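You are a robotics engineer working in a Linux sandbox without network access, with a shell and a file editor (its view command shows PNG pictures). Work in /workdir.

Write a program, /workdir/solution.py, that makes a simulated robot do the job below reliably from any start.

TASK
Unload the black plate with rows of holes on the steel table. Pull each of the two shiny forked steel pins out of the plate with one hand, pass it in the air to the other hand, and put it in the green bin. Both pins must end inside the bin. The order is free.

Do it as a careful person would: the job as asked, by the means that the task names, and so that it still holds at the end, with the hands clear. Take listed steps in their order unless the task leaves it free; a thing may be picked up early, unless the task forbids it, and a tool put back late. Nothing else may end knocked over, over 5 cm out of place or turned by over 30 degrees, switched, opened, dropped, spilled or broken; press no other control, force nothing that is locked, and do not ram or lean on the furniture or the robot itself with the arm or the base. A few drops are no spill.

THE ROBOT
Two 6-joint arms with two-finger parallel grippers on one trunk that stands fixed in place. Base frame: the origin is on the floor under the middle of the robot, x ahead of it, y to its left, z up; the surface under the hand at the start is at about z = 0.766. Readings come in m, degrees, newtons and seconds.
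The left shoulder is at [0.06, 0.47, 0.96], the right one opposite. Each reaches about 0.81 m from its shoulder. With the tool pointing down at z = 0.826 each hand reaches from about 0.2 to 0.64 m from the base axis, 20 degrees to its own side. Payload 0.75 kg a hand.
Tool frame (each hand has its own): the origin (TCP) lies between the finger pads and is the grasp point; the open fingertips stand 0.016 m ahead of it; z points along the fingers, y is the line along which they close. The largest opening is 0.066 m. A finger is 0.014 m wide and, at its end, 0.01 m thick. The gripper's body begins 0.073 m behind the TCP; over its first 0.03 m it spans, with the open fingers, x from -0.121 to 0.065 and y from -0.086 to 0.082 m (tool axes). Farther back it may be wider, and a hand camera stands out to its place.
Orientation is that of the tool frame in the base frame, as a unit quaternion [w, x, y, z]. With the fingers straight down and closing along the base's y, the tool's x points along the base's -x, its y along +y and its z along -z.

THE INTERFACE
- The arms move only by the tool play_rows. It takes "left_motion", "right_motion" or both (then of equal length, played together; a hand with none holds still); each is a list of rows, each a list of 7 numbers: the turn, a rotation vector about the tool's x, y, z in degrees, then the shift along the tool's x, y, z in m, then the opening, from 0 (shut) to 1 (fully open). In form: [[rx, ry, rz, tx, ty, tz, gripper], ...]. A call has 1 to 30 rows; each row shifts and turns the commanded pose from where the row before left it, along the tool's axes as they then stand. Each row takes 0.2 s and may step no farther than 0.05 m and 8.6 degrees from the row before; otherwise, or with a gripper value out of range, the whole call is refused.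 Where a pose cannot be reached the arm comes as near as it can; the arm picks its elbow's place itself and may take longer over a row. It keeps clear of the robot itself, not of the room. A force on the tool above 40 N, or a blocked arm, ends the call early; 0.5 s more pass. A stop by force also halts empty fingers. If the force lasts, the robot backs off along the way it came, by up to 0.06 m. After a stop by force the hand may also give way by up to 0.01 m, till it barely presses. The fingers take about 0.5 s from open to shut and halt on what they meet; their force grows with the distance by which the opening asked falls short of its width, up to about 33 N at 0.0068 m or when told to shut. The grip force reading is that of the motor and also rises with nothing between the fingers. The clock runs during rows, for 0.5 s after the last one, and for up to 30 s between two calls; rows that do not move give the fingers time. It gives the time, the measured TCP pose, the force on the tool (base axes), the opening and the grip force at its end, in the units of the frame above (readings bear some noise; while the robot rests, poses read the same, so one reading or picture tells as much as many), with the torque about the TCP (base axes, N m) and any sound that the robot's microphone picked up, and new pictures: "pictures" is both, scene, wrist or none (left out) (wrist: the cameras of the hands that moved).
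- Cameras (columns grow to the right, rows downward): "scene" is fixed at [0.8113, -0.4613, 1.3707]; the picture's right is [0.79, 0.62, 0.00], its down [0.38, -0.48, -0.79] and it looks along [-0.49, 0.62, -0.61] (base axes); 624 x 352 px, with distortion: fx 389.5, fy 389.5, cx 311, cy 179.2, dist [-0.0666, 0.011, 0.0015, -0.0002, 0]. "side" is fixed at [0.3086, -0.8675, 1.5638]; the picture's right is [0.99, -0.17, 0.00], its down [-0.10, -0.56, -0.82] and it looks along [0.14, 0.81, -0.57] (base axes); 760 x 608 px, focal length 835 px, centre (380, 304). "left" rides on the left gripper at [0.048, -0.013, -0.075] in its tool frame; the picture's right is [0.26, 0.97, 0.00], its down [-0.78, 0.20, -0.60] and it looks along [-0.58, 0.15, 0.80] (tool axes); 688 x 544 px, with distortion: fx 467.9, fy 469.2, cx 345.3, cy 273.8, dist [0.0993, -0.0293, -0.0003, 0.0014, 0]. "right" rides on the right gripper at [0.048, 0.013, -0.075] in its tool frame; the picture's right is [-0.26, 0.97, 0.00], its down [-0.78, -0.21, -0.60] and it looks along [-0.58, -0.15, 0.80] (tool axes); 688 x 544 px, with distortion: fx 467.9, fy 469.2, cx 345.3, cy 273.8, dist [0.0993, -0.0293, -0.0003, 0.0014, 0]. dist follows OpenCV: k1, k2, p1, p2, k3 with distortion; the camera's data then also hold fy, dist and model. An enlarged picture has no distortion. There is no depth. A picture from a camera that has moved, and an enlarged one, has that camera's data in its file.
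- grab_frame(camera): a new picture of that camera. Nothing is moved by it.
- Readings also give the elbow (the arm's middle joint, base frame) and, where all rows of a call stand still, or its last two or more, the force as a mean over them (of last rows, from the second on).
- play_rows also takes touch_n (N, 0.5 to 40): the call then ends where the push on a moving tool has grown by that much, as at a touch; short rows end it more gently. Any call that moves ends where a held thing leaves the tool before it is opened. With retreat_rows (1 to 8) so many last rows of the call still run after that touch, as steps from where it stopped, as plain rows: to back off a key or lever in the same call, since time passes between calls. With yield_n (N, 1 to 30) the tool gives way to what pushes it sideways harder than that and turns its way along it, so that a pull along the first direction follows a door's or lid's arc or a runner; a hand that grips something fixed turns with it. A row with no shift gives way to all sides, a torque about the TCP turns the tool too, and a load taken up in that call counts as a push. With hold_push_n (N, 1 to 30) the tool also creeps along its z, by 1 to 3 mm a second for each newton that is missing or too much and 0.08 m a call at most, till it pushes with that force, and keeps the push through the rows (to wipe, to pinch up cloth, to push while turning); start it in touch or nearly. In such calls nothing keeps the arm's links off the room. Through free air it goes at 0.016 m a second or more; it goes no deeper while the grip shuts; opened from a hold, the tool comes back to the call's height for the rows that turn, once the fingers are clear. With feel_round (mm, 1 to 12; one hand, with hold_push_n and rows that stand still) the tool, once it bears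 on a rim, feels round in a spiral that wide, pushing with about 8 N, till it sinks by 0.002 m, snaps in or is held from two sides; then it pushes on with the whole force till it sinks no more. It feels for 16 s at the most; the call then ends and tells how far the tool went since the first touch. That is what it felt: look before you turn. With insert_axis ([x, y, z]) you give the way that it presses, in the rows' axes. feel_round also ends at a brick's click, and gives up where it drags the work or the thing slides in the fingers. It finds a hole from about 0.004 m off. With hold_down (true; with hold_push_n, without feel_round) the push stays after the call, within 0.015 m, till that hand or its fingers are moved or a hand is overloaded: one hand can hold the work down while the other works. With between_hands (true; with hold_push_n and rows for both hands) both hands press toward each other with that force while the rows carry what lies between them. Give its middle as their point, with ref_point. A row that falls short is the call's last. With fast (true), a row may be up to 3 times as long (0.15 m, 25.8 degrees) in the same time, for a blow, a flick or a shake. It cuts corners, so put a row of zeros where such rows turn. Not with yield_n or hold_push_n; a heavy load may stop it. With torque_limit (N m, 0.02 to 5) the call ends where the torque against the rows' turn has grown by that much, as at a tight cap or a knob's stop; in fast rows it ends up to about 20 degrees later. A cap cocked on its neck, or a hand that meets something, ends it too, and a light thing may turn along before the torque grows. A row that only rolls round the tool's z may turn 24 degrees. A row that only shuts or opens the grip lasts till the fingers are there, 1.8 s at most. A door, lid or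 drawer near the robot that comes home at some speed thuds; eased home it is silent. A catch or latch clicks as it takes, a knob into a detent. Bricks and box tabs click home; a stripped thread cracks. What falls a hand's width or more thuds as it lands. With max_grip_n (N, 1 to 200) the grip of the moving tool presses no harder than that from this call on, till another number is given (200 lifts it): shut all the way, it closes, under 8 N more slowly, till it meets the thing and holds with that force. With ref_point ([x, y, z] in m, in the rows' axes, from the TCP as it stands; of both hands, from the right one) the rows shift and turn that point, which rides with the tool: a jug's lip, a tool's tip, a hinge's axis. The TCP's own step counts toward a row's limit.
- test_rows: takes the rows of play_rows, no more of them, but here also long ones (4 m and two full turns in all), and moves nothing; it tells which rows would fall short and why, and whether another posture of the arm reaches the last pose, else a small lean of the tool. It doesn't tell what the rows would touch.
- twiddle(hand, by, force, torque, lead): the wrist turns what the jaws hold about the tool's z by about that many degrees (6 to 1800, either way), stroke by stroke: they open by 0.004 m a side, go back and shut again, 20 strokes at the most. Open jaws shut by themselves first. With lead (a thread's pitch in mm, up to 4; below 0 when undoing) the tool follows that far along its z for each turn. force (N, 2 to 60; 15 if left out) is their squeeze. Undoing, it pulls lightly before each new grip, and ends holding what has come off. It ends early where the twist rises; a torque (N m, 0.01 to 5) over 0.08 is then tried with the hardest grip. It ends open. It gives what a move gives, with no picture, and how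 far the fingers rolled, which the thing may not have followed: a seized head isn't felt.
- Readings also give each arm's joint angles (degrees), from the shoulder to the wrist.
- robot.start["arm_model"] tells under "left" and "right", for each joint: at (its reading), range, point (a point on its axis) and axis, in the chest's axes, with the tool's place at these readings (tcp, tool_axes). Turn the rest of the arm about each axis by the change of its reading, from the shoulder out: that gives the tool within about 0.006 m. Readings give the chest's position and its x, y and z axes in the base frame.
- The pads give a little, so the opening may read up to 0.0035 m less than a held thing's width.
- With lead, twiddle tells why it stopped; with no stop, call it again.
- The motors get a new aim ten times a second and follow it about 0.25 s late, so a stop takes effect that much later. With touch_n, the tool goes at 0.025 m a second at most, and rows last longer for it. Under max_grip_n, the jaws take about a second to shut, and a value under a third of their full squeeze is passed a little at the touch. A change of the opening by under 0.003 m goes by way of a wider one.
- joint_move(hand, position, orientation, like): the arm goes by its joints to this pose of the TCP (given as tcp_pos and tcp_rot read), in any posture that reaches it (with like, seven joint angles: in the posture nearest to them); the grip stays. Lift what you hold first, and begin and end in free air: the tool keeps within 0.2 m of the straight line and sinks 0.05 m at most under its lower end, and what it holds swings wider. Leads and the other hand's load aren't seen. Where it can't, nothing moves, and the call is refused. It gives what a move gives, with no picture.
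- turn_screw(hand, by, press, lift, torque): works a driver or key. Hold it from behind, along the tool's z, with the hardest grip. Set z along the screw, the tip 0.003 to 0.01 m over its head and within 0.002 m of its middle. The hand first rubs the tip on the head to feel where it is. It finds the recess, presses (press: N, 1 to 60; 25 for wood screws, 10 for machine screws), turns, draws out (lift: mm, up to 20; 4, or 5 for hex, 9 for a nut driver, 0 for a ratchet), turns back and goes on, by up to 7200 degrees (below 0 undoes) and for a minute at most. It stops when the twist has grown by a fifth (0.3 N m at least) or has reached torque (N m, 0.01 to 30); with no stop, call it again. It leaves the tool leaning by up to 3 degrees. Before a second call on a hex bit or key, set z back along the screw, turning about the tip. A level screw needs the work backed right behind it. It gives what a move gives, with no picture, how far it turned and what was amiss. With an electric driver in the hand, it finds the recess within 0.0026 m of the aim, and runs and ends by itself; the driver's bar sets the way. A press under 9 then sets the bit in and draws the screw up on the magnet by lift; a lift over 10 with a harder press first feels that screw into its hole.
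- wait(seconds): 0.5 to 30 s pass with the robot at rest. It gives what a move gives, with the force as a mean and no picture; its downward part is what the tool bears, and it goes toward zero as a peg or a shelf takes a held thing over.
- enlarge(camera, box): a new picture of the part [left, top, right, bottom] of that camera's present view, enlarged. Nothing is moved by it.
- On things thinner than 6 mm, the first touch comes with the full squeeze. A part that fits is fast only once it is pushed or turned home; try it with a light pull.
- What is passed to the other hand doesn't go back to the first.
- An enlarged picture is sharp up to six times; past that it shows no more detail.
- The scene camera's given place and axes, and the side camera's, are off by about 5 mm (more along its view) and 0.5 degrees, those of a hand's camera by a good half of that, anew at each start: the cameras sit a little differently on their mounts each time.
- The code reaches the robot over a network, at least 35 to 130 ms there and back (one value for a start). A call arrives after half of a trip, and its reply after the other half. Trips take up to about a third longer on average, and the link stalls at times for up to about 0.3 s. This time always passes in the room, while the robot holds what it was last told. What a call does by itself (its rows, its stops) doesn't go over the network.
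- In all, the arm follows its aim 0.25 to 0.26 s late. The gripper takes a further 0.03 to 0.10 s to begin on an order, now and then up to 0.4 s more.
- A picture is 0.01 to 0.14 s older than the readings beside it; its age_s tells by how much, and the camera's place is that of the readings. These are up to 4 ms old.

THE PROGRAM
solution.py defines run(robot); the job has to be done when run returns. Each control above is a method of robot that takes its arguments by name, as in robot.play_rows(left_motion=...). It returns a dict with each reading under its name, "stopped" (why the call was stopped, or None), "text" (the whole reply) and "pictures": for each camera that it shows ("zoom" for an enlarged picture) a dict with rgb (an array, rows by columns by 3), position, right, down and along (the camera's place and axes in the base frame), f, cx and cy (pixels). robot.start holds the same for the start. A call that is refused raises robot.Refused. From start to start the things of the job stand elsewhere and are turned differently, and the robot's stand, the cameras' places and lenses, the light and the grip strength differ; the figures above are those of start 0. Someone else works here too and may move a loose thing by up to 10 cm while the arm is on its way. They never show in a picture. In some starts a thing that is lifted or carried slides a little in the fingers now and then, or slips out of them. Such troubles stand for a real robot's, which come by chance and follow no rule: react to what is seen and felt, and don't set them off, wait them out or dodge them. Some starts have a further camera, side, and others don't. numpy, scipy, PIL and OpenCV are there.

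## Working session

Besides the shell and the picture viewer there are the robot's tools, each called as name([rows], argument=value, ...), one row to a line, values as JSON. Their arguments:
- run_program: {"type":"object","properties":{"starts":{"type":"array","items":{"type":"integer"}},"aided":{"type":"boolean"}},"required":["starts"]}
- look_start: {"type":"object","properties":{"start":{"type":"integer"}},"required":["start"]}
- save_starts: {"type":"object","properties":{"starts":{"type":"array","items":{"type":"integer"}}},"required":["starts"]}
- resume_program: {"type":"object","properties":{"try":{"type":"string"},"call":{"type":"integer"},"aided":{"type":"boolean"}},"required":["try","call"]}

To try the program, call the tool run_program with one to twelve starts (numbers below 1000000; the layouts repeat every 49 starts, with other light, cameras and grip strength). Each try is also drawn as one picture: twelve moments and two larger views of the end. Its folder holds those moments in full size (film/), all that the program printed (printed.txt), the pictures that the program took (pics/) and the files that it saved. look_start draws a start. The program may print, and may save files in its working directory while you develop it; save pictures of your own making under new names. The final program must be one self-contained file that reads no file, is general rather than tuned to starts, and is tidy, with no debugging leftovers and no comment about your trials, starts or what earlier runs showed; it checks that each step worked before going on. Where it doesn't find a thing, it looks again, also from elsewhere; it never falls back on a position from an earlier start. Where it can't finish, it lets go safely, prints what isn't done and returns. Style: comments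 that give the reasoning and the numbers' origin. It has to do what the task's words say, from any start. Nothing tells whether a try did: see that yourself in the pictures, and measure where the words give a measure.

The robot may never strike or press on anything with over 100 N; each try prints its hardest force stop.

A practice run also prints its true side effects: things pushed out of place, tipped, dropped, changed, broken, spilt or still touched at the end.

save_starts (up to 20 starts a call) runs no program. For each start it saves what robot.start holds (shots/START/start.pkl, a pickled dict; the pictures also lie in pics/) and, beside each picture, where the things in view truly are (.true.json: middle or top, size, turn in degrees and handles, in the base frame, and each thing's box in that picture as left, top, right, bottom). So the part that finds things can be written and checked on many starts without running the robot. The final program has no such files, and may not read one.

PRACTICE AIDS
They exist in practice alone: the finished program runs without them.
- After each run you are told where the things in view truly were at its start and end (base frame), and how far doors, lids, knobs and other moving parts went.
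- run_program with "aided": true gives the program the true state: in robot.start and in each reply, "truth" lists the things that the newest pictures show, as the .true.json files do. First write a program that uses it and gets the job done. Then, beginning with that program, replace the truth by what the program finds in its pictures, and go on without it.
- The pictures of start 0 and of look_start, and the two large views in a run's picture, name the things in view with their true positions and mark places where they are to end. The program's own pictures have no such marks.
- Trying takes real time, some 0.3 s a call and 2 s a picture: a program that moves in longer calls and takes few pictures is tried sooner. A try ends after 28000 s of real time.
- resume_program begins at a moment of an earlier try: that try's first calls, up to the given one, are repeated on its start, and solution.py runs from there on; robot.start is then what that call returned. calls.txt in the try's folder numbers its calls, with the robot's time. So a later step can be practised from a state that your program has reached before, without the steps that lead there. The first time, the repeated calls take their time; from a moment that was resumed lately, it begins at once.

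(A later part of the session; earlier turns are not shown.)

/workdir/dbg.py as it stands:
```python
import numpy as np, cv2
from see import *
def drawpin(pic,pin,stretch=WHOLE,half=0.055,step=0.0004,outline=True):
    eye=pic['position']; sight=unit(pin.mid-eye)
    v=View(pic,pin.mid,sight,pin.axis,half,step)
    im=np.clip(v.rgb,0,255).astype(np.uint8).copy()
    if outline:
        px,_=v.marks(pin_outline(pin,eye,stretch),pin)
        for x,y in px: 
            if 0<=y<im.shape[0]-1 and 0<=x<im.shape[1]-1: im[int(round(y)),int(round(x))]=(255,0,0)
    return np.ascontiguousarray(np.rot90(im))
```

```bash
cd /workdir && cat src/b_see.py src/z_debug.py
```

```text
# ---------------------------------------------------------------- seeing

def project(picture, points):
    """The pixels of these points, and whether each is in the picture."""
    ray = points - picture["position"]
    depth = np.maximum(ray @ picture["along"], 1e-3)
    x, y = ray @ picture["right"] / depth, ray @ picture["down"] / depth
    k1, k2, p1, p2, k3 = picture.get("dist", np.zeros(5))
    r2 = np.minimum(x * x + y * y, 2.0)  # farther out the lens formula folds back
    gain = 1 + r2 * (k1 + r2 * (k2 + r2 * k3))
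    u = picture["cx"] + picture["f"] * (x * gain + 2 * p1 * x * y + p2 * (r2 + 2 * x * x))
    v = picture["cy"] + picture.get("fy", picture["f"]) * (
        y * gain + 2 * p2 * x * y + p1 * (r2 + 2 * y * y))
    rows, columns = picture["rgb"].shape[:2]
    seen = (r2 < 2.0) & (u > 2) & (u < columns - 3) & (v > 2) & (v < rows - 3)
    return np.stack([u, v], -1).astype(np.float32), seen


class View:
    """A picture laid out on a square of a plane: `step` m a pixel, columns along `hint`."""

    def __init__(self, picture, centre, normal, hint, half, step):
        self.eye, self.centre, self.normal, self.step = picture["position"], centre, normal, step
        self.u, self.v = across(normal, hint)
        self.size = round(half / step)
        ticks = np.arange(-self.size, self.size + 1)
        self.points = self.point(np.stack(np.meshgrid(ticks, ticks), -1) + self.size)
        pixels, self.seen = project(picture, self.points)
        # Blur by about one of the view's pixels, and at least enough to calm the grain.
        blur = max(0.7, 0.8 * step * picture["f"] / np.linalg.norm(centre - self.eye))
        smooth = cv2.GaussianBlur(picture["rgb"].astype(np.float32), (0, 0), blur)
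        self.rgb = cv2.remap(smooth, pixels, None, cv2.INTER_CUBIC, None, cv2.BORDER_REPLICATE)

    def point(self, pixel):
        return self.centre + (pixel - self.size) * self.step @ np.array([self.u, self.v])

    def pixel(self, points):
        ray = points - self.eye
        ray = ray * ((self.centre - self.eye) @ self.normal / (ray @ self.normal))[..., None]
        return (self.eye + ray - self.centre) @ np.c_[self.u, self.v] / self.step + self.size

    def slopes(self):
        """The gradient of each colour, by ratio, so that the exposure does not matter."""
        level = np.log(np.maximum(self.rgb, 0) + 20)
        slope = cv2.Sobel(level, -1, 1, 0) + 1j * cv2.Sobel(level, -1, 0, 1)
        return slope / 8 * self.seen[..., None]

    def edges(self, blur):
        """Thin edges as vectors of twice their direction, of length 1 on a clear edge.

        Steel mirrors its surroundings, so neither the sign nor the strength of an edge can be
        foretold. With doubled angles, a matching edge counts 1 and clutter cancels out.
        """
        doubled = (self.slopes() ** 2).mean(2)
        strength, angle = np.sqrt(np.abs(doubled)), np.angle(doubled) / 2
        here = np.indices(strength.shape)[::-1].transpose(1, 2, 0)
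        ahead = np.dstack([np.cos(angle), np.sin(angle)])
        for side in (ahead, -ahead):
            beside = cv2.remap(strength, (here + side).astype(np.float32), None, cv2.INTER_LINEAR)
            doubled *= strength >= beside
        doubled /= strength ** 2 + 0.015 ** 2  # 1.5 % a pixel is about the grain
        field = np.dstack([doubled.real, doubled.imag]) * blur * np.sqrt(2 * np.pi)
        return cv2.GaussianBlur(field.astype(np.float32), (0, 0), blur)

    def marks(self, outline, pin):
        """Where the outline lies in this view, and the edge vectors that it should meet."""
        axes = np.array([*across(pin.axis, self.eye - pin.mid), pin.axis])
        points, tangents = pin.point(0) + outline[0] @ axes, outline[1] @ axes
        pixels = self.pixel(points)
        along = self.pixel(points + 1e-4 * tangents) - pixels
        length = np.linalg.norm(along, axis=1) + 1e-9
        wanted = (along[:, 1] - 1j * along[:, 0]) ** 2 / length / length.sum()
        return pixels, np.c_[wanted.real, wanted.imag]


def best_shift(field, pixels, wanted, reach):
    """Slide marks over a field by up to `reach` pixels: the best match and its shift."""
    cells = np.round(pixels).astype(int)
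    low = cells.min(0)
    size = cells.max(0) - low + 1
    stamp = np.zeros((size[1], size[0], 2), np.float32)
    np.add.at(stamp, tuple((cells - low).T[::-1]), wanted)
    crop = np.c_[np.eye(2), reach - low]
    window = cv2.warpAffine(field, crop, tuple(size + 2 * reach), flags=cv2.INTER_NEAREST)
    _, score, _, where = cv2.minMaxLoc(cv2.matchTemplate(window, stamp, cv2.TM_CCORR))
    return score, np.array(where) - reach


def pin_outline(pin, eye, stretch):
    """Points 1 mm apart on the pin's rims and contours that the eye sees, with tangents.

    They are in the pin's axes: x toward the eye, z along the pin from its foot.
    """
    gap = 0.001
    eye_z = (eye - pin.point(0)) @ pin.axis
    eye_x = np.linalg.norm(eye - pin.point(eye_z))
    points, tangents = [], []
    for (z0, r0), (z1, r1) in zip(PIN_PROFILE[1:-1], PIN_PROFILE[2:]):
        a = np.linspace(0, 2 * np.pi, int(2 * np.pi * r0 / gap), endpoint=False)
        points.append(np.c_[r0 * np.cos(a), r0 * np.sin(a), z0 + 0 * a])
        tangents.append(np.c_[-np.sin(a), np.cos(a), 0 * a])
        # The line of sight grazes a cone where the cone's normal is square to it.
        cosine = (r0 + (r1 - r0) / (z1 - z0) * (eye_z - z0)) / eye_x if z1 > z0 else 1
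        for side in (1, -1) if abs(cosine) < 1 else ():
            out = np.array([cosine, side * np.sqrt(1 - cosine ** 2), 0])
            line = (r1 - r0) * out + (z1 - z0) * UP
            steps = int(np.linalg.norm(line) / gap)
            points.append(r0 * out + z0 * UP + np.outer((np.arange(steps) + 0.5) / steps, line))
            tangents.append(np.tile(unit(line), (steps, 1)))
    points, tangents = np.vstack(points), np.vstack(tangents)
    sight = unit([eye_x, 0, eye_z] - points)[:, None] * (gap * np.r_[0.5, 1:30])[:, None]
    x, y, z = (points[:, None] + sight).T
    hidden = (np.hypot(x, y) < np.interp(z, *PIN_PROFILE.T, 0, 0) - gap / 10).any(0)
    keep = ~hidden & (points[:, 2] >= stretch[0]) & (points[:, 2] <= stretch[1])
    return points[keep], tangents[keep]


def fit_pin(picture, guess, stretch, reach, swing=10):
    """The pin that best fits the picture within `reach` m and `swing` degrees of the guess.

    The picture's edges fix it sideways, and its known size gives the distance.
    """
    eye = picture["position"]
    distance, sight = np.linalg.norm(guess.mid - eye), unit(guess.mid - eye)
    pixel = distance / picture["f"]

    # Coarse: distances 6 % apart and turns 5 degrees apart keep the ends within the blur.
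    view = View(picture, guess.mid, sight, guess.axis, PIN_LENGTH + reach, max(0.0006, pixel))
    field, found = view.edges(1.4), []
    depths = np.linspace(-reach, reach, 2 * int(np.ceil(reach / distance / 0.06)) + 1) + distance
    for tip in np.linspace(-0.7, 0.7, 2 * round(swing / 12) + 1) * swing:
        tipped = turn(view.v, tip) @ guess.axis
        outline = pin_outline(Pin(guess.mid, tipped), eye, stretch)
        for spin, depth in product(np.arange(-swing, swing + 1, 5), depths):
            pin = Pin(eye + depth * sight, turn(sight, spin) @ tipped)
            score, shift = best_shift(field, *view.marks(outline, pin), round(reach / view.step))
            mid = eye + depth * unit(view.point(view.size + shift) - eye)
            found.append(Pin(mid, pin.axis, score))
    found.sort(key=lambda pin: -pin.score)
    return max((polish(picture, pin, stretch) for pin in found[:3]), key=lambda pin: pin.score)


def polish(picture, pin, stretch):
    """Climb from a coarse fit to the nearest best one."""
    eye = picture["position"]
    distance, sight = np.linalg.norm(pin.mid - eye), unit(pin.mid - eye)
    step = max(0.0004, 0.8 * distance / picture["f"])
    view = View(picture, pin.mid, sight, pin.axis, 0.8 * PIN_LENGTH, step)
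    # One unit of each of the five freedoms moves the outline's ends by about a pixel.
    angle = step / 0.025
    shifts = np.array([step * view.u, step * view.v, angle * distance * sight])
    turns = np.array([angle * sight, 2 * angle * view.v])

    def moved(x):
        return Pin(pin.mid + x[:3] @ shifts, Rotation.from_rotvec(x[3:] @ turns).apply(pin.axis))

    def misfit(x, field, outline):
        pixels, wanted = view.marks(outline, moved(x))
        met = cv2.remap(field, pixels[None].astype(np.float32), None, cv2.INTER_LINEAR)
        return -(met[0] * wanted).sum()

    x = np.zeros(5)
    for blur in (2.0, 1.2):
        simplex = x + 1.5 * np.vstack([np.zeros(5), np.eye(5)])
        result = minimize(misfit, x, (view.edges(blur), pin_outline(moved(x), eye, stretch)),
                          "Nelder-Mead", bounds=[(-8, 8)] * 5,
                          options={"initial_simplex": simplex, "xatol": 0.1, "fatol": 1e-3})
        x = result.x
    # Seen end on, the outline is all rings, which any hole in the plate would match.
    end_on = abs(moved(x).axis @ sight) > np.cos(np.radians(20))
    return moved(x)._replace(score=0.0 if end_on else -result.fun)


def scan_for_pins(picture, centre, half):
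    """The pins, standing or lying, that the picture shows in a level square about the centre.

    Turned steel is dense in edges, both along and across it. So the busiest patches of a pin's
    size are tried in turn, and each is wiped out before the next is sought.
    """
    view = View(picture, centre, UP, AHEAD, half + PIN_LENGTH / 2, 0.001)
    slope = view.slopes().mean(2)
    slope *= np.abs(slope) / (np.abs(slope) ** 2 + 0.08 ** 2)  # the table's grain is weaker
    headings = np.exp(1j * np.radians(np.arange(0, 180, 10)))

    def patch(size, middle, heading, width):
        rows, columns = np.indices((size, size))
        own = (columns - middle[0] + 1j * (rows - middle[1])) / heading * view.step
        return (np.abs(own.real) < PIN_LENGTH / 2) & (np.abs(own.imag) < width)

    pins = []
    for _ in range(5):
        rating = []
        for heading in headings:
            stamp = patch(71, (35, 35), heading, PIN_RADIUS).astype(np.float32)
            own = (slope / heading).astype(np.complex64)
            rating.append(cv2.filter2D(np.abs(own.real), -1, stamp)
                          * cv2.filter2D(np.abs(own.imag), -1, stamp))
        best, *middle = np.unravel_index(np.argmax(rating), np.shape(rating))
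        middle, heading = np.array(middle[::-1]), headings[best]
        spot, axis = view.point(middle), np.array([heading.real, heading.imag, 0])
        ray = (view.eye - spot) / (view.eye - spot)[2]
        fits = [fit_pin(picture, Pin(spot + ray * (SEATED_Z - spot[2]), UP), ABOVE_PLATE, 0.025)]
        fits += [fit_pin(picture, Pin(spot, way), WHOLE, 0.016) for way in (axis, -axis)]
        pin = max(fits, key=lambda fit: fit.score * fit.at_rest)
        if pin.score * pin.at_rest > GLIMPSED and apart(pin, pins, 1.5 * PIN_RADIUS):
            pins.append(pin)
            foot, top = view.pixel(np.array([pin.point(0), pin.point(PIN_LENGTH)]))
            middle, heading = (foot + top) / 2, unit(top - foot) @ [1, 1j]
        slope[patch(len(slope), middle, heading, PIN_RADIUS + 0.002)] = 0
    return pins


def apart(pin, others, distance):
    return all(np.linalg.norm((pin.mid - other.mid)[:2]) > distance for other in others)


def table_view(picture, z, step):
    """The picture laid out level over all that the arms reach; columns along x, rows along y."""
    return View(picture, np.array([0.5, 0.0, z]), UP, AHEAD, 0.6, step)


def find_plate(pictures):
    """The place of the dark rectangle of the plate's size, or None.

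    Only its border is matched, since lamps are mirrored in its face.
    """
    field = 0
    for picture in pictures:
        view = table_view(picture, (TABLE_Z + PLATE_Z) / 2, 0.003)
        slope = view.slopes().mean(2)
        slope /= np.abs(slope) + 0.1  # 10 % a pixel counts half: shading counts for little
        field = field + np.dstack([slope.real, slope.imag]).astype(np.float32)
    field = cv2.GaussianBlur(field / len(pictures), (0, 0), 2.0)
    t = np.linspace(-1, 1, 120)
    border = np.vstack([np.c_[t * 0 + s, t][:, ::k] for s in (1, -1) for k in (1, -1)])
    outward = np.trunc(border) / len(border)
    found = []
    for yaw in np.arange(-90, 90, 1.5):
        spin = turn(UP, yaw)[:2, :2].T
        pixels = border * PLATE_HALF @ spin / view.step + view.size
        score, shift = best_shift(field, pixels, outward @ spin, round(0.4 / view.step))
        found.append((score, Place(view.point(view.size + shift)[:2], yaw)))
    score, place = max(found, key=lambda item: item[0])
    return place if score > 0.14 else None  # the plate rates 0.2 to 0.36, clutter about 0.1


def bin_evidence(view):
    """Each pixel's vote: 1 if green, -0.5 if it shows the bare table, else 0 (it may hide it).

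    The table's vote is the weaker one, since bright things in front look much like it.
    """
    red, green, blue = view.rgb.transpose(2, 0, 1)
    is_green = (green > 1.25 * red + 4) & (green > 1.15 * blue + 4)
    brightness = view.rgb.min(2)
    is_table = ~is_green & (brightness > 90) & (blue < 1.2 * red)
    return ((is_green - 0.5 * is_table) * view.seen).astype(np.float32)


def lies_in_bin(picture, pin):
    """Whether there is green on both sides of the pin. Its place alone is not sure enough."""
    view = View(picture, pin.mid, UP, pin.axis, PIN_LENGTH / 2, 0.002)
    sides = np.array_split(bin_evidence(view) > 0, 3)[::2]
    return not pin.standing and min(side.mean() for side in sides) > 0.2


def find_bin(sightings, known=None):
    """The bin's place from (picture, how far off it may be in m) pairs, or None.

    Each picture rates every place by the votes inside the bin's silhouette, and may be shifted
    at a price that goes by its own error. A known place only settles what they leave open.
    """
    step, yaws = 0.004, np.arange(-90, 90, 4)
    cell = (100 * step) ** 2  # ratings are in cm2 of the picture explained
    views = [table_view(picture, RIM_Z, step) for picture, _ in sightings]
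    votes = [bin_evidence(view) for view in views]
    grid = views[0].points
    green = cv2.blur(sum(np.maximum(vote, 0) for vote in votes), (30, 30))
    if green.max() * 30 ** 2 * cell < 25:  # a tenth of the bin
        return None
    near = grid[np.unravel_index(green.argmax(), green.shape)][:2]
    corners = np.array(list(product((1, -1), (1, -1)))) * BIN_HALF
    shifts = np.arange(-15, 16) * step
    for _ in range(2):  # the silhouette depends a little on the place
        rating = np.zeros((len(yaws), *green.shape))
        for view, vote, (_, error) in zip(views, votes, sightings):
            inside = []
            for yaw in yaws:
                box = [Place(near, yaw).to_base(c, z) for c in corners for z in (TABLE_Z, RIM_Z)]
                hull = view.pixel(np.array(box)) - view.pixel(np.array([*near, RIM_Z])) + 50
                stamp = np.zeros((101, 101), np.float32)
                cv2.fillConvexPoly(stamp, cv2.convexHull(np.round(hull).astype(np.int32)), cell)
                inside.append(cv2.filter2D(vote, -1, stamp, borderType=cv2.BORDER_CONSTANT))
            price = -3 * (shifts / error) ** 2
            loss = grey_erosion(-np.array(inside), structure=price[None, :, None])
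            rating -= grey_erosion(loss, structure=price[None, None, :])
        if known is not None:
            moved = ((grid[..., :2] - known.xy) ** 2).sum(2) / 0.015 ** 2
            turned = (((yaws - known.yaw + 90) % 180 - 90) / 5) ** 2
            rating -= np.minimum(3 * (moved + turned[:, None, None]), 15)
        best, row, column = np.unravel_index(rating.argmax(), rating.shape)
        near = grid[row, column, :2]
    return Place(near, float(yaws[best]))




# ================================================================ DEBUG (development only)
import time as _time, pickle as _pickle
np.set_printoptions(precision=3, suppress=True, linewidth=220)
_LOG = []; _STATE = {"n": 0, "truth": []}
def _p(*a):
    _LOG.append(" ".join(str(x) for x in a))
class _Spy:
    def __init__(s, robot): s._r = robot; s.start = robot.start; s.Refused = robot.Refused
    def __getattr__(s, name):
        f = getattr(s._r, name)
        def call(**k):
            r = f(**k); _STATE["n"] += 1
            if r.get("truth"): _STATE["truth"] = r["truth"]
            if "clock" in r:
                h = k.get("hand") or ("left" if "left_motion" in k else "right")
                _STATE["t"] = r["clock"]
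                _p(f"#{_STATE['n']} {name} {h[0]} t{r['clock']} {np.array(r[h+'_tcp_pos'])} gap {r[h+'_finger_gap']} F {np.round(r[h+'_wrist_force']).astype(int)} q {np.round(r[h+'_joint angles']).astype(int)[[0,1,3,4,5,6]]}", r["stopped"] or "")
                if r["stopped"] or "sound" in r["text"] or "hear" in r["text"]: _p("   TEXT", [l for l in r["text"].split("\n") if not l.startswith(("left", "right", "chest", "clock"))])
            else:
                tr = [(t["name"][:3], t["centre"], t.get("yaw"), t.get("tilt")) for t in r.get("truth") or [] if t["name"].endswith((" pin", " bin"))]
                _p(f"#{_STATE['n']} {name} {k['camera']}", tr if k['camera'] in ('left', 'right') else '')
            return r
        return call
def _wrap(owner, name, show):
    f = owner[name] if isinstance(owner, dict) else getattr(owner, name)
    def g(*a, **k):
        depth = _STATE.get("depth", 0); _STATE["depth"] = depth + (name == "scan_for_pins"); t = _time.time()
        try: r = f(*a, **k)
        finally: _STATE["depth"] = depth
        if not depth:
            text = show(r, *a)
            if text: _p(f"   {name} {text} [{_time.time()-t:.0f}s]")
        return r
    owner.__setitem__(name, g) if isinstance(owner, dict) else setattr(owner, name, g)
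def _announce(name):
    f = getattr(Job, name)
    def g(self, *a):
        _p("STEP", name, *[getattr(x, "side", "") for x in a]); _STATE.setdefault("steps", []).append(name[:4] + (a[0].side[0].upper() if a else ""))
        return f(self, *a)
    setattr(Job, name, g)
for _n in ("track_down", "pick_up", "lay_down", "pass_over", "put_in_bin"): _announce(_n)
_wrap(globals(), "fit_pin", lambda r, pic, g, *a: f"{r.score:.2f} {r.mid} ax {r.axis} moved {np.round((r.mid-g.mid)*1000).astype(int)}")
_wrap(globals(), "scan_for_pins", lambda r, pic, c, h: f"at {c} " + str([(round(float(p.score), 2), np.round(p.mid, 3).tolist(), np.round(p.axis, 1).tolist(), bool(lies_in_bin(pic, p))) for p in r]))
_wrap(globals(), "find_bin", lambda r, s, *a: f"{len(s)} {r and (r.xy, r.yaw)}")
_wrap(globals(), "find_plate", lambda r, *a: str(r and (r.xy, float(r.yaw))))
_wrap(Room, "route", lambda r, room, arm, goal: f"{len(r)} to {goal}" if len(r) > 1 else "")
_wrap(Room, "drop_pose", lambda r, j, arm: f"{r} ease {j.ease(arm, r[None], 0.035)} pin z {r[2] + (arm.axes(r) @ arm.pin.mid)[2]:.3f}")
_wrap(Room, "side_grip", lambda r, j, arm, *a: "" if np.linalg.norm((r - arm.pose)[:3]) > 0.02 else f"{r} miss {np.round((r-arm.pose)[:3]*1000,1)} ease {j.ease(arm, r[None], arm.opening)}")
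_wrap(Room, "ground_pose", lambda r, j, arm, *a: f"{arm.side} {r[0]} worth {r[1]:.2f} miss {np.round((r[0]-arm.pose)[:3]*1000).astype(int)}")
_wrap(Arm, "note_held", lambda r, arm, pin: f"{arm.side} {arm.pin.mid} {arm.pin.axis}")
def _init(self, *a):
    _p("!! raise", type(self).__name__, *a); _STATE.setdefault("steps", []).append("!" + type(self).__name__); Exception.__init__(self, *a)
Failed.__init__ = _init

# practice rig: let the pin go on purpose part-way through a carry, to exercise the recovery
_move = Arm.move
def _rigged(self, *poses, speed=0.15):
    rig = _STATE.get("rig")
    if rig and self.pin is not None and self.side == rig[0][0]:
        rig[0][1] -= 1
        if rig[0][1] < 0:
            share = rig.pop(0)[2]
            _move(self, self.aim + share * (poses[0] - self.aim), speed=speed)
            held = self.pin; self.set_gap(0.03); self.set_gap(0); self.pin = held
            _p("RIG drop", self.side, self.pose); self.check_hold()
    _move(self, *poses, speed=speed)
Arm.move = _rigged
_run = run
def run(robot):
    if "noside" in _MODE: robot.start["pictures"].pop("side", None)
    if "rig" in _MODE:
        rng = np.random.default_rng(int(robot.start["pictures"]["scene"]["rgb"].sum()))
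        # moves with a pin: right 0 lift, 1 carry; left 0 turn down, 1 to hover
        first = [["right", 0, 1.0], ["right", 1, rng.uniform(0.1, 1)], ["left", 0, rng.uniform(0, 1)], ["left", 1, rng.uniform(0.1, 0.7)]][rng.integers(4)]
        second = [["right", 0, 1.0], ["right", 1, rng.uniform(0.1, 0.6)], ["left", 1, rng.uniform(0.1, 0.7)]][rng.integers(3)]
        plans = [first, second]; unload = Job.unload
        def rigged_unload(self, pin):
            _STATE["rig"] = [plans.pop(0)] if plans else None
            unload(self, pin)
        Job.unload = rigged_unload
    try: _run(_Spy(robot))
    finally:
        open("debug.txt", "w").write("\n".join(_LOG) + "\n")
        print("calls", _STATE["n"], "t", _STATE.get("t"), " ".join(_STATE.get("steps", [])))
```

```bash
cd /workdir && ls runs | tail -30; ls runs/*012* | head -30; cat looks.py; cat t11.py; cat t6.py; cat dev.py | head -60
```

```text
009_start5
009_start6
009_start7
009_start8
009_start9
010_start15
010_start16
010_start17
010_start18
010_start19
010_start20
010_start21
010_start22
010_start23
010_start24
010_start25
010_start26
011_start10
011_start16
011_start17
011_start22
011_start23
011_start25
011_start35
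012_start1
012_start2
012_start4
012_start5
012_start7
012_start8
runs/012_start1:
calls.txt
debug.txt
film
film.png
pics
printed.txt
solution.py

runs/012_start2:
calls.txt
debug.txt
film
film.png
pics
printed.txt
solution.py

runs/012_start4:
calls.txt
debug.txt
film
film.png
pics
printed.txt
solution.py

runs/012_start5:
calls.txt
debug.txt
# looks.py RUN STEPINDEX [n]: the pictures scanned in the k-th track_down
import sys, glob, re
from dev import loadpic, sheet
def scans(r):
    T=open(f'runs/{r}/debug.txt').read().split('\n'); it={c:iter(sorted(glob.glob(f'runs/{r}/pics/*_{c}.png'))[1:]) for c in ('left','right')}
    k=-1; out=[]
    for i,l in enumerate(T):
        if l.startswith('STEP track'): k+=1
        m=re.match(r'#(\d+) grab_frame (left|right) ?(.*)',l)
        if m:
            f=next(it[m[2]],None)
            if f: out.append((k,int(m[1]),f,eval(m[3] or '[]'),T[i+1].strip()))
    return out
if __name__=='__main__':
    ims=[];lab=[]
    for a in sys.argv[1:]:
        r,k,n=a.split(':')
        for kk,c,f,tr,nxt in [x for x in scans(r) if x[0]==int(k) and x[4].startswith('scan')][:int(n)]:
            ims.append(loadpic(f)['rgb']); lab.append(f'{r[-2:]}#{c}'); print(r[-2:],c,nxt[14:200])
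    sheet(ims,3,sc=0.55,labels=lab)
import see, sys, numpy as np, cv2
from see import *
from looks import scans
from dev import loadpic, sheet
from dbg import drawpin
from multiprocessing import Pool
cv2.setNumThreads(1)
np.set_printoptions(precision=3,suppress=True,linewidth=200)
_f=see.fit_pin
def one(x):
    k,c,f,tr,nxt=x
    p=loadpic(f); spot=np.array(nxt[nxt.index('[')+1:nxt.index(']')].split(),float); log=[]
    def g(pic,guess,*a):
        r=_f(pic,guess,*a); log.append((guess,r)); return r
    see.fit_pin=g
    scan_for_pins(p,spot,0.16)
    pins=[np.array(t[1]) for t in tr if t[0]=='bur']; out=[]; ims=[]
    for i in range(0,len(log),3):
        gs=log[i+1][0]; d=min(np.linalg.norm((gs.mid-q)[:2]) for q in pins)
        out.append(f"d{d*1000:.0f}:"+'/'.join(f'{r.score*100:.0f}' for _,r in log[i:i+3]))
        if d<0.025: ims.append(drawpin(p,max([r for _,r in log[i+1:i+3]],key=lambda r:r.score),half=0.048))
    return f"{f[14:16]}#{c} {' '.join(out)}",ims
X=[]
for a in sys.argv[1:]:
    r,k,n=a.split(':'); X+=[x for x in scans(r) if x[0]==int(k) and x[4].startswith('scan')][:int(n)]
ims=[]
with Pool(2) as P:
    for t,i in P.imap(one,X): print(t); ims+=i
sheet(ims[:24],6,sc=0.8)
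from dev import load,truth; from see import *; import time
np.set_printoptions(precision=3,suppress=True,linewidth=200)
class R: pass
def setup(s):
    d=load(s);T=truth(s); r=R(); r.start=d
    pins=sorted([t['centre'] for t in T if t['name'].endswith(' pin')],key=lambda c:c[1]); b=[t for t in T if t['name'].endswith(' bin')][0]
    off=np.array(pins[0][:2])-[0.555,-0.18]
    if off[1]>0.1: off[1]-=0.185
    j=Job(r); j.room.plate=Place(np.array([0.448,-0.18])+off,0); j.room.bin=Place(np.array(b['centre'][:2]),b['yaw'])
    return j,off
if __name__=='__main__':
  for s in (0,1,3,4,6,9,12,16,20,24,25,26,29,35,48):
    j,off=setup(s); room=j.room
    room.waiting=[Pin(np.r_[np.array([0.555,0.005])+off,0.784],UP)]
    views=[room.view_pose(j.left,np.r_[room.bin.xy,PLATE_Z],r) for r in (0,120,-120)]
    ax=np.array([-np.sin(np.radians(80)),0,-np.cos(np.radians(80))]); j.left.pin=Pin(ax*0.018,ax)
    j.left.readings['left_finger_gap']=0.018; j.left.aim=np.r_[OPEN_SPACE,10,0,0]
    try: dr=room.drop_pose(j.left); e=(room.ease(j.left,dr[None],0.035)[0],room.ease(j.left,hovering(dr)[None])[0],dr[2]+(j.left.axes(dr)@j.left.pin.mid)[2])
    except Failed as f: dr=f;e=0
    print(s,room.bin.xy,room.bin.yaw,np.round(dr,2),np.round(e,3),[None if v is None else (round(float(v[2]),2),int(v[3]),int(v[5])) for v in views])
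import pickle, json, glob, numpy as np, cv2
def load(s): return pickle.load(open(f'/workdir/shots/{s}/start.pkl','rb'))
def truth(s):
    th={}
    for f in glob.glob(f'/workdir/shots/{s}/pics/*.true.json'):
        for t in json.load(open(f))['things']:
            th[(t['name'],tuple(t['centre']))]=t
    return [th[k] for k in sorted(th)]
def project(P,c):
    d=np.asarray(P,float)-c['position']
    x,y,z=d@c['right'],d@c['down'],d@c['along']
    x=x/z;y=y/z
    if 'dist' in c:
        k1,k2,p1,p2,k3=c['dist']; r2=x*x+y*y; g=1+k1*r2+k2*r2*r2+k3*r2**3
        x,y=x*g+2*p1*x*y+p2*(r2+2*x*x), y*g+p1*(r2+2*y*y)+2*p2*x*y
    return np.stack([c['cx']+c['f']*x,c['cy']+c.get('fy',c['f'])*y],-1)
def loadpic(path):
    c=json.load(open(path.replace('.png','.json')))
    c={k:(np.array(v,float) if isinstance(v,list) else v) for k,v in c.items()}
    c['rgb']=cv2.imread(path)[:,:,::-1].copy()
    return c
def ortho(c,x0,x1,y0,y1,z,res=0.001):
    X,Y=np.meshgrid(np.arange(x1,x0,-res),np.arange(y1,y0,-res),indexing='ij')
    uv=project(np.stack([X,Y,np.full_like(X,z)],-1),c).astype(np.float32)
    return cv2.remap(c['rgb'],uv[...,0],uv[...,1],cv2.INTER_LINEAR)
def sheet(ims,cols,path='/workdir/tmp/m.png',sc=1.0,labels=None):
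    ims=[cv2.resize(np.ascontiguousarray(i),None,fx=sc,fy=sc,interpolation=cv2.INTER_AREA) for i in ims]
    ims=[i if i.ndim==3 else np.dstack([i]*3) for i in ims]
    if labels:
        for i,l in zip(ims,labels): cv2.putText(i,str(l),(5,20),0,0.6,(255,0,0),2)
    H=max(i.shape[0] for i in ims);W=max(i.shape[1] for i in ims)
    ims=[cv2.copyMakeBorder(i,0,H-i.shape[0],0,W-i.shape[1],0) for i in ims]
    while len(ims)%cols: ims.append(np.zeros_like(ims[0]))
    cv2.imwrite(path,np.vstack([np.hstack(ims[i:i+cols]) for i in range(0,len(ims),cols)])[:,:,::-1])
def rays(uv,c):
    K=np.array([[c['f'],0,c['cx']],[0,c.get('fy',c['f']),c['cy']],[0,0,1]])
    n=cv2.undistortPoints(np.asarray(uv,float).reshape(-1,1,2),K,np.asarray(c.get('dist',np.zeros(5)))).reshape(-1,2)
    d=n[:,:1]*c['right']+n[:,1:]*c['down']+c['along']
    return d/np.linalg.norm(d,axis=1,keepdims=True)
def logpics(run):
    L=pickle.load(open(f'/workdir/runs/{run}/log.pkl','rb'))
    return {(x['tag'],c):(p,x['r']) for x in L['log'] for c,p in x['r']['pictures'].items()}
def sideview(c,foot,axis,res=0.0001,z0=-0.004,z1=0.074,w=0.014):
    foot=np.array(foot);axis=np.array(axis,float);axis/=np.linalg.norm(axis)
    s=np.cross(axis,foot-c['position']); s/=np.linalg.norm(s)
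    Z,S=np.meshgrid(np.arange(z1,z0,-res),np.arange(-w,w,res),indexing='ij')
    uv=project(foot+Z[...,None]*axis+S[...,None]*s,c).astype(np.float32)
    return cv2.remap(c['rgb'],uv[...,0],uv[...,1],cv2.INTER_CUBIC)
```

```bash
cd /workdir && cat > log.sh <<'EOF'
#!/bin/bash
# log.sh RUN FROMCALL TOCALL
awk -v a=$2 -v b=$3 '/^#/{n=substr($1,2)+0} n>=a&&n<=b' runs/$1/debug.txt | grep -v "grab_frame s\|TEXT \['stops\|find_bin" | sed -E "s/play_rows //; s/grab_frame //; s/ \[[0-9]+s\]//; s/ +/ /g; s/\[ /[/g; s/\('gre'[^)]*\),? ?//; s/'bur', //g; s/([^0-9])0\./\1./g; s/ t[0-9.]+//; s/the force on the tool passed.*//; s/ground_pose/gp/; s/scan_for_pins/scan/" | cut -c1-${4:-170}
EOF
./log.sh 012_start1 100 175; cat runs/012_start1/printed.txt
```

```text
#100 r [.543 -.017 .813] gap .0501 F [-15 -14 4] q [43 49 72 1 14 2] 
#101 right [([.555, .005, .784], -80.0, 0), ([.404, .145, .763], 158.0, 91)]
 fit_pin .60 [.564 .004 .781] ax [.016 -.041 .999] moved [1 3 -1]
#102 r [.564 .002 .798] gap .0501 F [-18 -17 4] q [43 57 60 0 19 3] 
#103 right [([.555, .005, .784], -80.0, 0), ([.404, .145, .763], 158.0, 91)]
 fit_pin .59 [.563 .004 .781] ax [.033 -.033 .999] moved [0 1 0]
 side_grip [.564 .004 .799 45. . 3.786] miss [-.3 1.4 .5] ease [1.]
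#104 r [.564 .003 .798] gap .0182 F [-7 -7 5] q [43 57 60 0 19 3] 
 note_held right [.012 . .013] [-.704 . -.71 ]
#105 r [.561 .001 .845] gap .0181 F [-2 0 -9] q [43 52 58 0 28 3] 
#106 r [.562 .002 .848] gap .0297 F [-2 -1 -8] q [43 52 58 0 28 3] 
#107 r [.562 .002 .849] gap .0 F [11 10 -6] q [43 52 58 0 28 3] 
RIG drop right [.562 .002 .849 42.152 .051 3.084]
!! raise Dropped the pin slipped out of the right hand
#108 r [.562 .002 .85 ] gap .04 F [5 6 -6] q [43 52 58 0 28 3] 
#109 r [.562 .002 .851] gap .04 F [5 6 -7] q [43 52 58 0 28 3] 
STEP track_down
#110 r [.49 -.066 .904] gap .04 F [-8 -7 -7] q [43 48 45 0 79 0] 
#111 r [.491 -.067 .907] gap .0662 F [-9 -9 -6] q [43 48 45 0 79 0] 
#112 right [([.524, .011, .775], 89.0, 91), ([.404, .145, .763], 158.0, 91)]
 scan at [.562 .002 .766] [(.48, [.522, .012, .774], [-1.0, .1, .1], False), (.27, [.586, .13, .804], [-.0, 1.0, -.2], False), (.28, [.638, .23, .742], [.1, .9, -.3], Fal
 gp right [.5 .012 .786 20. 10. -125. ] worth .43 miss [10 79 -121]
 gp right [.517 .01 .785 25. 10. 45. ] worth .55 miss [27 77 -123]
 gp left [.519 .013 .783 20. -10. -35. ] worth .62 miss [280 -207 -218]
STEP pick_up right 
#113 r [.491 -.065 .913] gap .0401 F [13 13 3] q [43 48 44 0 80 0] 
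 gp right [.517 .01 .785 25. 10. 45. ] worth .55 miss [26 75 -128]
#114 r [.427 -.009 .887] gap .0401 F [13 16 -4] q [55 38 71 -15 51 58] 
#115 r [.445 -.003 .856] gap .0401 F [-12 -16 2] q [54 42 68 -16 47 60] 
#116 right [([.524, .011, .775], 89.0, 91), ([.404, .145, .763], 158.0, 91)]
 fit_pin .52 [.522 .009 .77 ] ax [-.993 .1 .055] moved [0 -3 -4]
 gp right [.517 .007 .781 25. 10. 50. ] worth .62 miss [72 10 -75]
#117 r [.497 .003 .801] gap .0401 F [-17 -20 3] q [51 55 55 -16 47 64] 
#118 right [([.524, .011, .775], 89.0, 91), ([.404, .145, .763], 158.0, 91)]
 fit_pin .52 [.526 .009 .77 ] ax [-.994 .102 .046] moved [4 0 0]
 gp right [.521 .007 .781 25. 10. 50. ] worth .68 miss [24 4 -20]
#119 r [.519 .013 .789] gap .0403 F [-25 -24 10] q [50 63 42 -14 51 63] 
#120 right [([.524, .011, .775], 89.0, 91), ([.404, .145, .763], 158.0, 91)]
 fit_pin .54 [.527 .01 .77 ] ax [-.994 .102 .044] moved [1 1 0]
 gp right [.522 .008 .781 25. 10. 50. ] worth .67 miss [3 -5 -8]
#121 r [.508 -.002 .789] gap .0393 F [20 22 0] q [50 57 53 -16 46 64] 
#122 right [([.524, .011, .775], 89.0, 91), ([.404, .145, .763], 158.0, 91)]
 fit_pin .51 [.527 .009 .77 ] ax [-.994 .099 .04 ] moved [0 -1 0]
 gp right [.522 .007 .781 25. 10. 50. ] worth .70 miss [14 9 -8]
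#123 r [.519 .009 .789] gap .0402 F [16 19 2] q [50 61 45 -15 50 64] stopped in row 5 (right hand): 
!! raise Blocked the right arm was stopped in row 5 (right hand): 
#124 r [.446 -.008 .841] gap .0401 F [14 19 -5] q [54 43 70 -17 45 61] 
STEP track_down
#125 r [.449 -.061 .903] gap .0401 F [-1 0 -8] q [46 40 59 0 72 0] 
#126 r [.45 -.06 .907] gap .066 F [-2 -2 -7] q [46 40 59 0 73 0] 
#127 right [([.524, .011, .775], 89.0, 91), ([.404, .145, .763], 158.0, 91)]
 scan at [.522 .012 .766] [(.41, [.521, .01, .774], [-1.0, .1, .1], False)]
 gp right [.499 .01 .786 20. 10. -125. ] worth .44 miss [49 71 -121]
 gp right [.517 .009 .784 20. 10. 45. ] worth .57 miss [67 69 -123]
 gp left [.517 .011 .783 20. -10. -30. ] worth .59 miss [279 -209 -220]
STEP pick_up right 
#128 r [.452 -.061 .914] gap .0399 F [3 4 -2] q [46 40 58 0 73 0] 
 gp right [.517 .009 .784 20. 10. 45. ] worth .57 miss [65 70 -130]
#129 r [.43 -.008 .902] gap .0399 F [14 18 0] q [55 40 63 -13 60 55] 
#130 r [.448 -.002 .865] gap .0399 F [-10 -12 3] q [54 44 62 -14 55 56] 
#131 right [([.524, .011, .775], 89.0, 91), ([.404, .145, .763], 158.0, 91)]
 fit_pin .49 [.519 .01 .772] ax [-.993 .097 .067] moved [-1 0 -2]
 gp right [.515 .008 .782 20. 10. 50. ] worth .66 miss [67 11 -83]
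#132 r [.497 .006 .804] gap .0399 F [-19 -24 2] q [51 59 45 -14 56 61] 
#133 right [([.524, .011, .775], 89.0, 91), ([.404, .145, .763], 158.0, 91)]
 fit_pin .50 [.525 .01 .77 ] ax [-.994 .099 .047] moved [6 0 -2]
 gp right [.52 .007 .781 25. 10. 50. ] worth .64 miss [23 1 -24]
#134 r [.518 .013 .789] gap .0403 F [-8 -7 9] q [50 62 45 -15 49 63] 
#135 right [([.524, .011, .775], 89.0, 91), ([.404, .145, .763], 158.0, 91)]
 fit_pin .53 [.527 .01 .77 ] ax [-.994 .101 .043] moved [2 0 0]
 gp right [.522 .008 .781 25. 10. 45. ] worth .67 miss [4 -5 -9]
#136 r [.507 .001 .788] gap .0396 F [19 22 1] q [50 57 54 -16 45 60] 
#137 right [([.524, .011, .775], 89.0, 91), ([.404, .145, .763], 158.0, 91)]
 fit_pin .52 [.526 .009 .771] ax [-.994 .103 .049] moved [-1 -1 1]
 gp right [.521 .007 .782 25. 10. 50. ] worth .67 miss [14 6 -6]
#138 r [.519 .011 .789] gap .0405 F [-26 -24 15] q [50 61 46 -15 48 64] 
#139 right [([.524, .011, .775], 89.0, 91), ([.404, .145, .763], 158.0, 91)]
 fit_pin .54 [.528 .01 .769] ax [-.994 .102 .041] moved [2 1 -1]
 gp right [.523 .008 .78 25. 10. 50. ] worth .69 miss [4 -3 -9]
#140 r [.511 -.001 .789] gap .0389 F [19 21 1] q [50 57 54 -17 44 65] 
#141 right [([.524, .011, .775], 89.0, 91), ([.404, .145, .763], 158.0, 91)]
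 fit_pin .53 [.526 .009 .771] ax [-.994 .103 .046] moved [-2 -1 2]
 gp right [.521 .007 .782 25. 10. 45. ] worth .68 miss [10 8 -8]
#142 r [.517 .006 .789] gap .0396 F [16 17 -1] q [50 60 49 -16 46 61] stopped in row 4 (right hand): 
!! raise Blocked the right arm was stopped in row 4 (right hand): 
#143 r [.451 -.003 .844] gap .0402 F [15 20 -6] q [54 47 61 -14 55 57] 
STEP track_down
#144 r [.448 -.062 .904] gap .0402 F [1 3 -7] q [46 40 60 0 72 0] 
#145 r [.448 -.062 .904] gap .066 F [6 7 -6] q [46 40 60 0 72 0] 
#146 right [([.524, .011, .775], 89.0, 91), ([.404, .145, .763], 158.0, 91)]
 scan at [.521 .01 .766] [(.39, [.521, .01, .773], [-1.0, .1, .1], False), (.29, [.647, .233, .736], [.2, .9, -.4], False), (.27, [.664, .234, .723], [.0, -1.0, .3], Fals
#147 r [.439 .011 .918] gap .066 F [14 15 -1] q [52 36 67 0 48 120] 
#148 right [([.524, .011, .775], 89.0, 91), ([.404, .145, .763], 158.0, 91)]
 scan at [.521 .01 .766] [(.39, [.522, .013, .771], [-1.0, .1, .1], False)]
#149 r [.514 -.066 .919] gap .066 F [0 3 -5] q [42 35 69 0 47 -98] 
#150 r [.522 -.073 .921] gap .066 F [-7 -5 -5] q [41 35 69 0 47 -119] 
#151 right [([.524, .011, .775], 89.0, 91), ([.404, .145, .763], 158.0, 91)]
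 scan at [.521 .01 .766] [(.48, [.528, .017, .772], [-1.0, .1, -.0], False), (.27, [.365, .085, .752], [-1.0, .0, -.1], True), (.3, [.367, .185, .706], [-.0, .1, 1.0], Fa
 gp right [.507 .016 .783 20. . -130. ] worth .50 miss [-15 89 -138]
 gp right [.523 .015 .782 25. 10. -140. ] worth .54 miss [1 87 -139]
 gp left [.524 .018 .781 20. -10. -40. ] worth .56 miss [285 -202 -222]
#152 r [.24 -.239 1.001] gap .066 F [10 10 1] q [52 -11 114 0 77 0] 
#153 l [.426 .053 .926] gap .0659 F [-14 20 -4] q [54 36 63 -17 72 11] 
#154 left [([.524, .011, .775], 89.0, 91), ([.404, .145, .763], 158.0, 91)]
 scan at [.528 .017 .772] [(.44, [.524, .018, .722], [-.1, .2, 1.0], False), (.34, [.502, .03, .778], [-.1, .2, 1.0], False), (.28, [.539, -.137, .764], [-.5, .8, .3], Fa
STEP pick_up left 
#155 l [.427 .053 .926] gap .0501 F [-12 18 -3] q [54 37 63 -17 73 11] 
#156 l [.437 .09 .822] gap .0501 F [4 -8 -2] q [46 30 107 -41 4 47] 
#157 l [.461 .066 .818] gap .0504 F [-16 16 29] q [46 34 101 -76 2 82] 
#158 left [([.524, .011, .775], 89.0, 91), ([.444, .056, .766], -89.0, 90)]
 fit_pin .23 [.535 .049 .717] ax [-.322 .31 .895] moved [11 32 -5]
!! raise Failed the left hand lost sight of the pin
#159 l [.462 .065 .818] gap .0501 F [-15 17 28] q [46 35 101 -76 2 82] 
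STEP track_down
#160 l [.462 .065 .818] gap .0501 F [-4 6 17] q [46 35 101 -79 2 85] 
#161 r [.456 -.055 .928] gap .066 F [-18 -17 -4] q [46 40 55 0 74 0] 
#162 right [([.524, .011, .775], 89.0, 91), ([.444, .055, .766], -89.0, 90)]
 scan at [.524 .018 .766] [(.44, [.52, .011, .775], [-1.0, .1, .1], False)]
 gp right [.498 .011 .787 20. 10. -125. ] worth .43 miss [42 66 -141]
 gp right [.516 .01 .785 20. 10. 45. ] worth .57 miss [60 65 -143]
 gp left [.516 .012 .784 20. -10. -30. ] worth .61 miss [54 -53 -34]
STEP pick_up right 
#163 r [.457 -.055 .926] gap .0399 F [8 8 6] q [46 40 55 0 74 0] 
 gp right [.516 .01 .785 20. 10. 45. ] worth .57 miss [58 65 -141]
#164 r [.431 -.006 .9 ] gap .0399 F [15 20 0] q [55 40 62 -13 60 55] 
#165 r [.447 .008 .891] gap .0399 F [-10 -10 14] q [54 43 60 -13 56 56] 
#166 right [([.524, .011, .775], 89.0, 91), ([.445, .058, .766], -88.0, 90)]
 fit_pin .45 [.518 .011 .773] ax [-.993 .094 .075] moved [-2 0 -2]
 gp right [.514 .01 .783 20. 10. 45. ] worth .61 miss [67 1 -108]
#167 r [.459 .021 .889] gap .0399 F [11 15 4] q [54 45 57 -13 53 56] stopped in row 4 (right hand): 
!! raise Blocked the right arm was stopped in row 4 (right hand): 
#168 r [.448 -. .868] gap .0399 F [3 4 4] q [54 44 61 -14 56 56] 
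STEP track_down
#169 r [.447 -.063 .904] gap .0399 F [-2 0 -9] q [46 40 59 0 73 0] 
#170 r [.447 -.063 .904] gap .0661 F [4 7 -6] q [46 40 59 0 73 0] 
#171 right [([.524, .011, .775], 89.0, 91), ([.45, .062, .766], -85.0, 90)]
 scan at [.52 .011 .766] [(.4, [.521, .01, .773], [-1.0, .1, .1], False)]
#172 r [.437 .011 .916] gap .0661 F [16 19 0] q [52 37 68 0 48 120] 
#173 right [([.524, .011, .775], 89.0, 91), ([.451, .06, .766], -86.0, 90)]
 scan at [.52 .011 .766] [(.39, [.521, .013, .772], [-1.0, .1, .1], False)]
#174 r [.513 -.065 .919] gap .0661 F [-6 -4 -7] q [42 36 69 0 48 -98] 
#175 r [.521 -.071 .922] gap .0661 F [-6 -5 -6] q [41 36 68 0 48 -120] 
Setback: the pin slipped out of the left hand.
Setback: the pin slipped out of the left hand.
Setback: the pin slipped out of the right hand.
Setback: the right arm was stopped in row 5 (right hand): the force on the tool passed its limit at 40 N (the readings are from after the stop); the commanded pose is now the measured one.
Setback: the right arm was stopped in row 4 (right hand): the force on the tool passed its limit at 40 N (the readings are from after the stop); the commanded pose is now the measured one.
Setback: the left hand lost sight of the pin.
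Setback: the right arm was stopped in row 4 (right hand): the force on the tool passed its limit at 40 N (the readings are from after the stop) (hand on the other arm); the commanded pose is now the measured one.
Setback: the pin was seen neither in the bin nor within reach.
Not done: 1 of the two pins did not arrive in the bin.
calls 229 t 1117.2 trac pickR pass put_ !Dropped trac pickL !Dropped trac pickL put_ trac trac pickR !Dropped trac pickR !Blocked trac pickR !Blocked trac pickL !Failed trac pickR !Blocked trac !Lost
```

View /workdir/runs/012_start1/film.png

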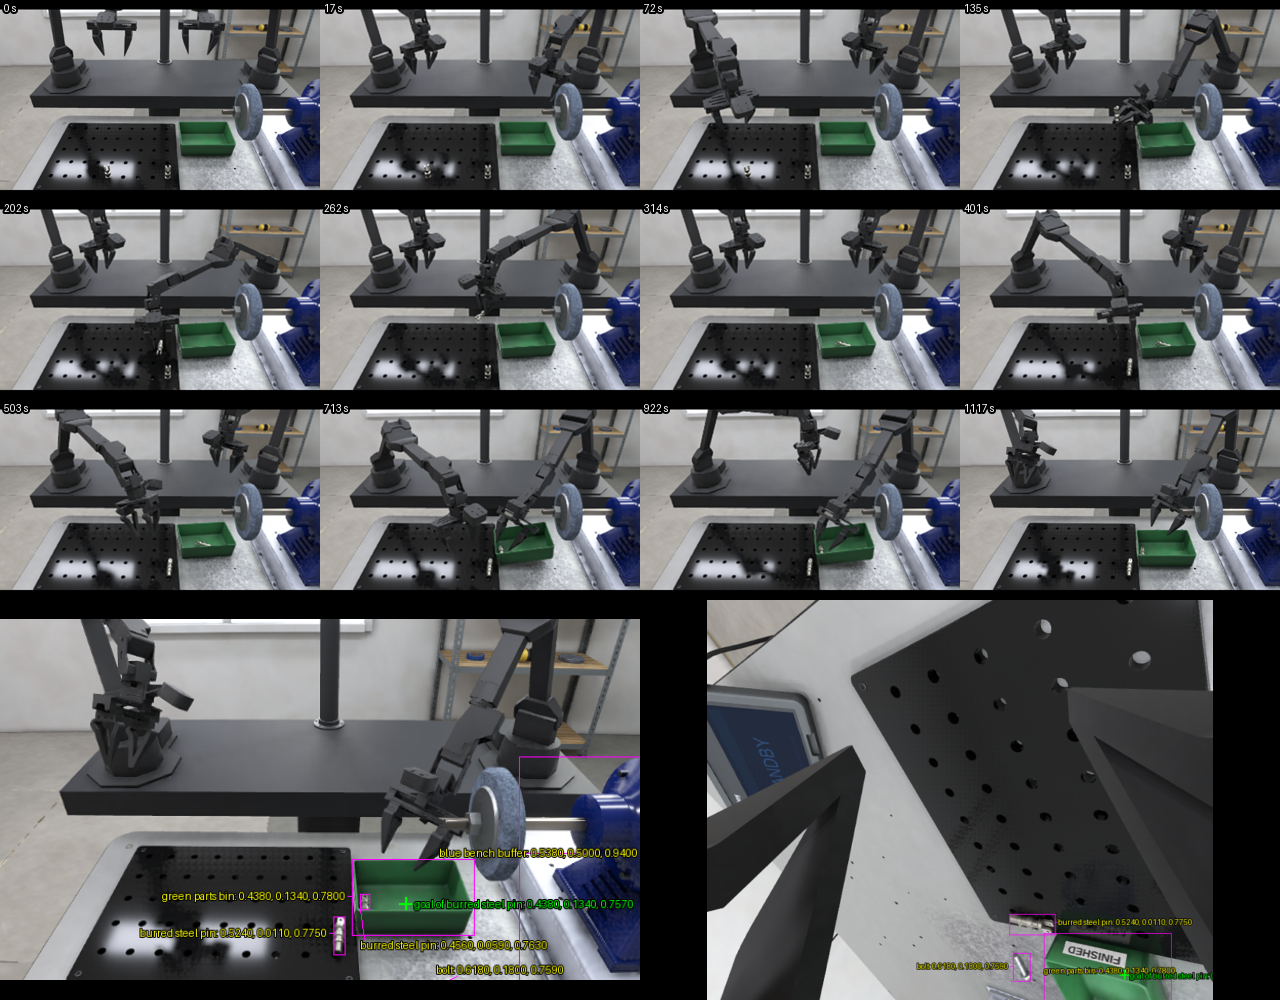

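```bash
cd /workdir && sed -n '154,161p' runs/012_start1/calls.txt | cut -c1-600; grep -n "TEXT" runs/012_start1/debug.txt | cut -c1-400 | head; ./log.sh 012_start1 176 229 | grep -v "scan\|right \[\|left \[" | head -40
```

```text
154 530.5 s grab_frame
155 549.5 s play_rows
156 551.3 s play_rows
157 553.1 s play_rows
158 553.2 s grab_frame
159 555.8 s play_rows
160 556.6 s play_rows
161 559.6 s play_rows
96:   TEXT ['stopped in row 11 (left hand): the held thing left the tool; the commanded pose is now the measured one']
146:   TEXT ['heard: thud']
210:   TEXT ['stops so far: 1, the hardest at 40 N', 'stopped in row 5 (right hand): the force on the tool passed its limit at 40 N (the readings are from after the stop); the commanded pose is now the measured one']
250:   TEXT ['stops so far: 2, the hardest at 40 N', 'stopped in row 4 (right hand): the force on the tool passed its limit at 40 N (the readings are from after the stop); the commanded pose is now the measured one']
297:   TEXT ['stops so far: 3, the hardest at 40 N', 'stopped in row 4 (right hand): the force on the tool passed its limit at 40 N (the readings are from after the stop) (hand on the other arm); the commanded pose is now the measured one']
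#177 r [.36 -.051 .94 ] gap .0661 F [-9 -15 -5] q [54 34 62 0 84 -1] 
#179 r [.46 -.153 .93 ] gap .0661 F [-7 -5 -7] q [38 34 64 0 83 0] 
#181 r [.462 .018 .908] gap .0661 F [-19 -20 -1] q [45 51 42 18 71 8] 
#183 r [.538 -.07 .884] gap .0661 F [22 20 0] q [40 49 48 0 65 0] 
#185 r [.352 -.161 .93 ] gap .0661 F [12 11 -5] q [47 17 92 0 72 0] 
#187 r [.351 .044 .925] gap .0661 F [-13 -25 -4] q [60 46 46 0 79 0] 
#189 r [.432 -.079 .906] gap .0661 F [17 18 -1] q [46 35 68 0 69 0] 
#191 r [.552 -.161 .926] gap .0661 F [-24 -14 -5] q [32 43 50 0 77 0] 
#193 r [.518 . .933] gap .0661 F [-20 -18 -2] q [41 49 43 20 62 25] 
#195 r [.251 -.056 .93 ] gap .0661 F [7 12 -3] q [65 23 83 0 75 0] 
#197 r [.454 -.264 .944] gap .0661 F [-14 -8 -3] q [27 19 86 0 74 0] 
#199 r [.39 .039 .936] gap .0654 F [-8 -19 2] q [57 34 68 -1 49 58] 
#201 r [.659 -.119 1.026] gap .0661 F [-11 -8 -1] q [35 56 15 -17 69 -71] 
#203 r [.261 -.182 1.01 ] gap .0661 F [10 12 0] q [55 -2 102 0 79 -4] 
#205 r [.264 .021 1.009] gap .0661 F [-8 -21 -8] q [67 27 61 0 79 -3] 
#207 r [.364 -.286 1.007] gap .0661 F [13 9 1] q [30 0 101 1 79 -5] 
#209 r [.353 .145 1.007] gap .0661 F [-15 -26 -5] q [59 46 38 23 58 81] 
#211 r [.574 -.241 1.019] gap .0661 F [-8 -2 0] q [23 52 13 3 110 5] 
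#213 r [.509 .077 1.025] gap .0661 F [-10 -11 -1] q [46 57 16 18 64 32] 
#215 r [.716 -.192 1.008] gap .0661 F [-8 -2 1] q [23 59 14 -1 64 -114] 
#217 r [.612 -.033 1.039] gap .0661 F [-7 -5 0] q [35 56 14 14 65 18] 
#219 r [.395 -.407 .954] gap .0661 F [12 6 1] q [20 -13 129 -23 42 -31] 
#221 r [.324 -.024 .834] gap .0661 F [-5 -13 4] q [66 30 98 -36 34 -2] 
#223 r [.703 -.236 1.058] gap .0661 F [-14 -5 -3] q [22 52 16 -8 70 -25] 
#225 r [.315 -.369 .986] gap .0661 F [11 7 0] q [37 -26 134 -26 56 -26] 
#226 l [.669 .061 .875] gap .05 F [-11 10 1] q [41 70 21 -38 50 62] 
#227 l [.669 .06 .879] gap .0662 F [1 -2 3] q [41 70 20 -37 51 62] 
!! raise Lost the pin was seen neither in the bin nor within reach
 route 2 to [.24 .22 1. . . . ]
#229 l [.406 .125 .842] gap .0662 F [9 -10 -8] q [46 21 122 -168 9 173] 
```

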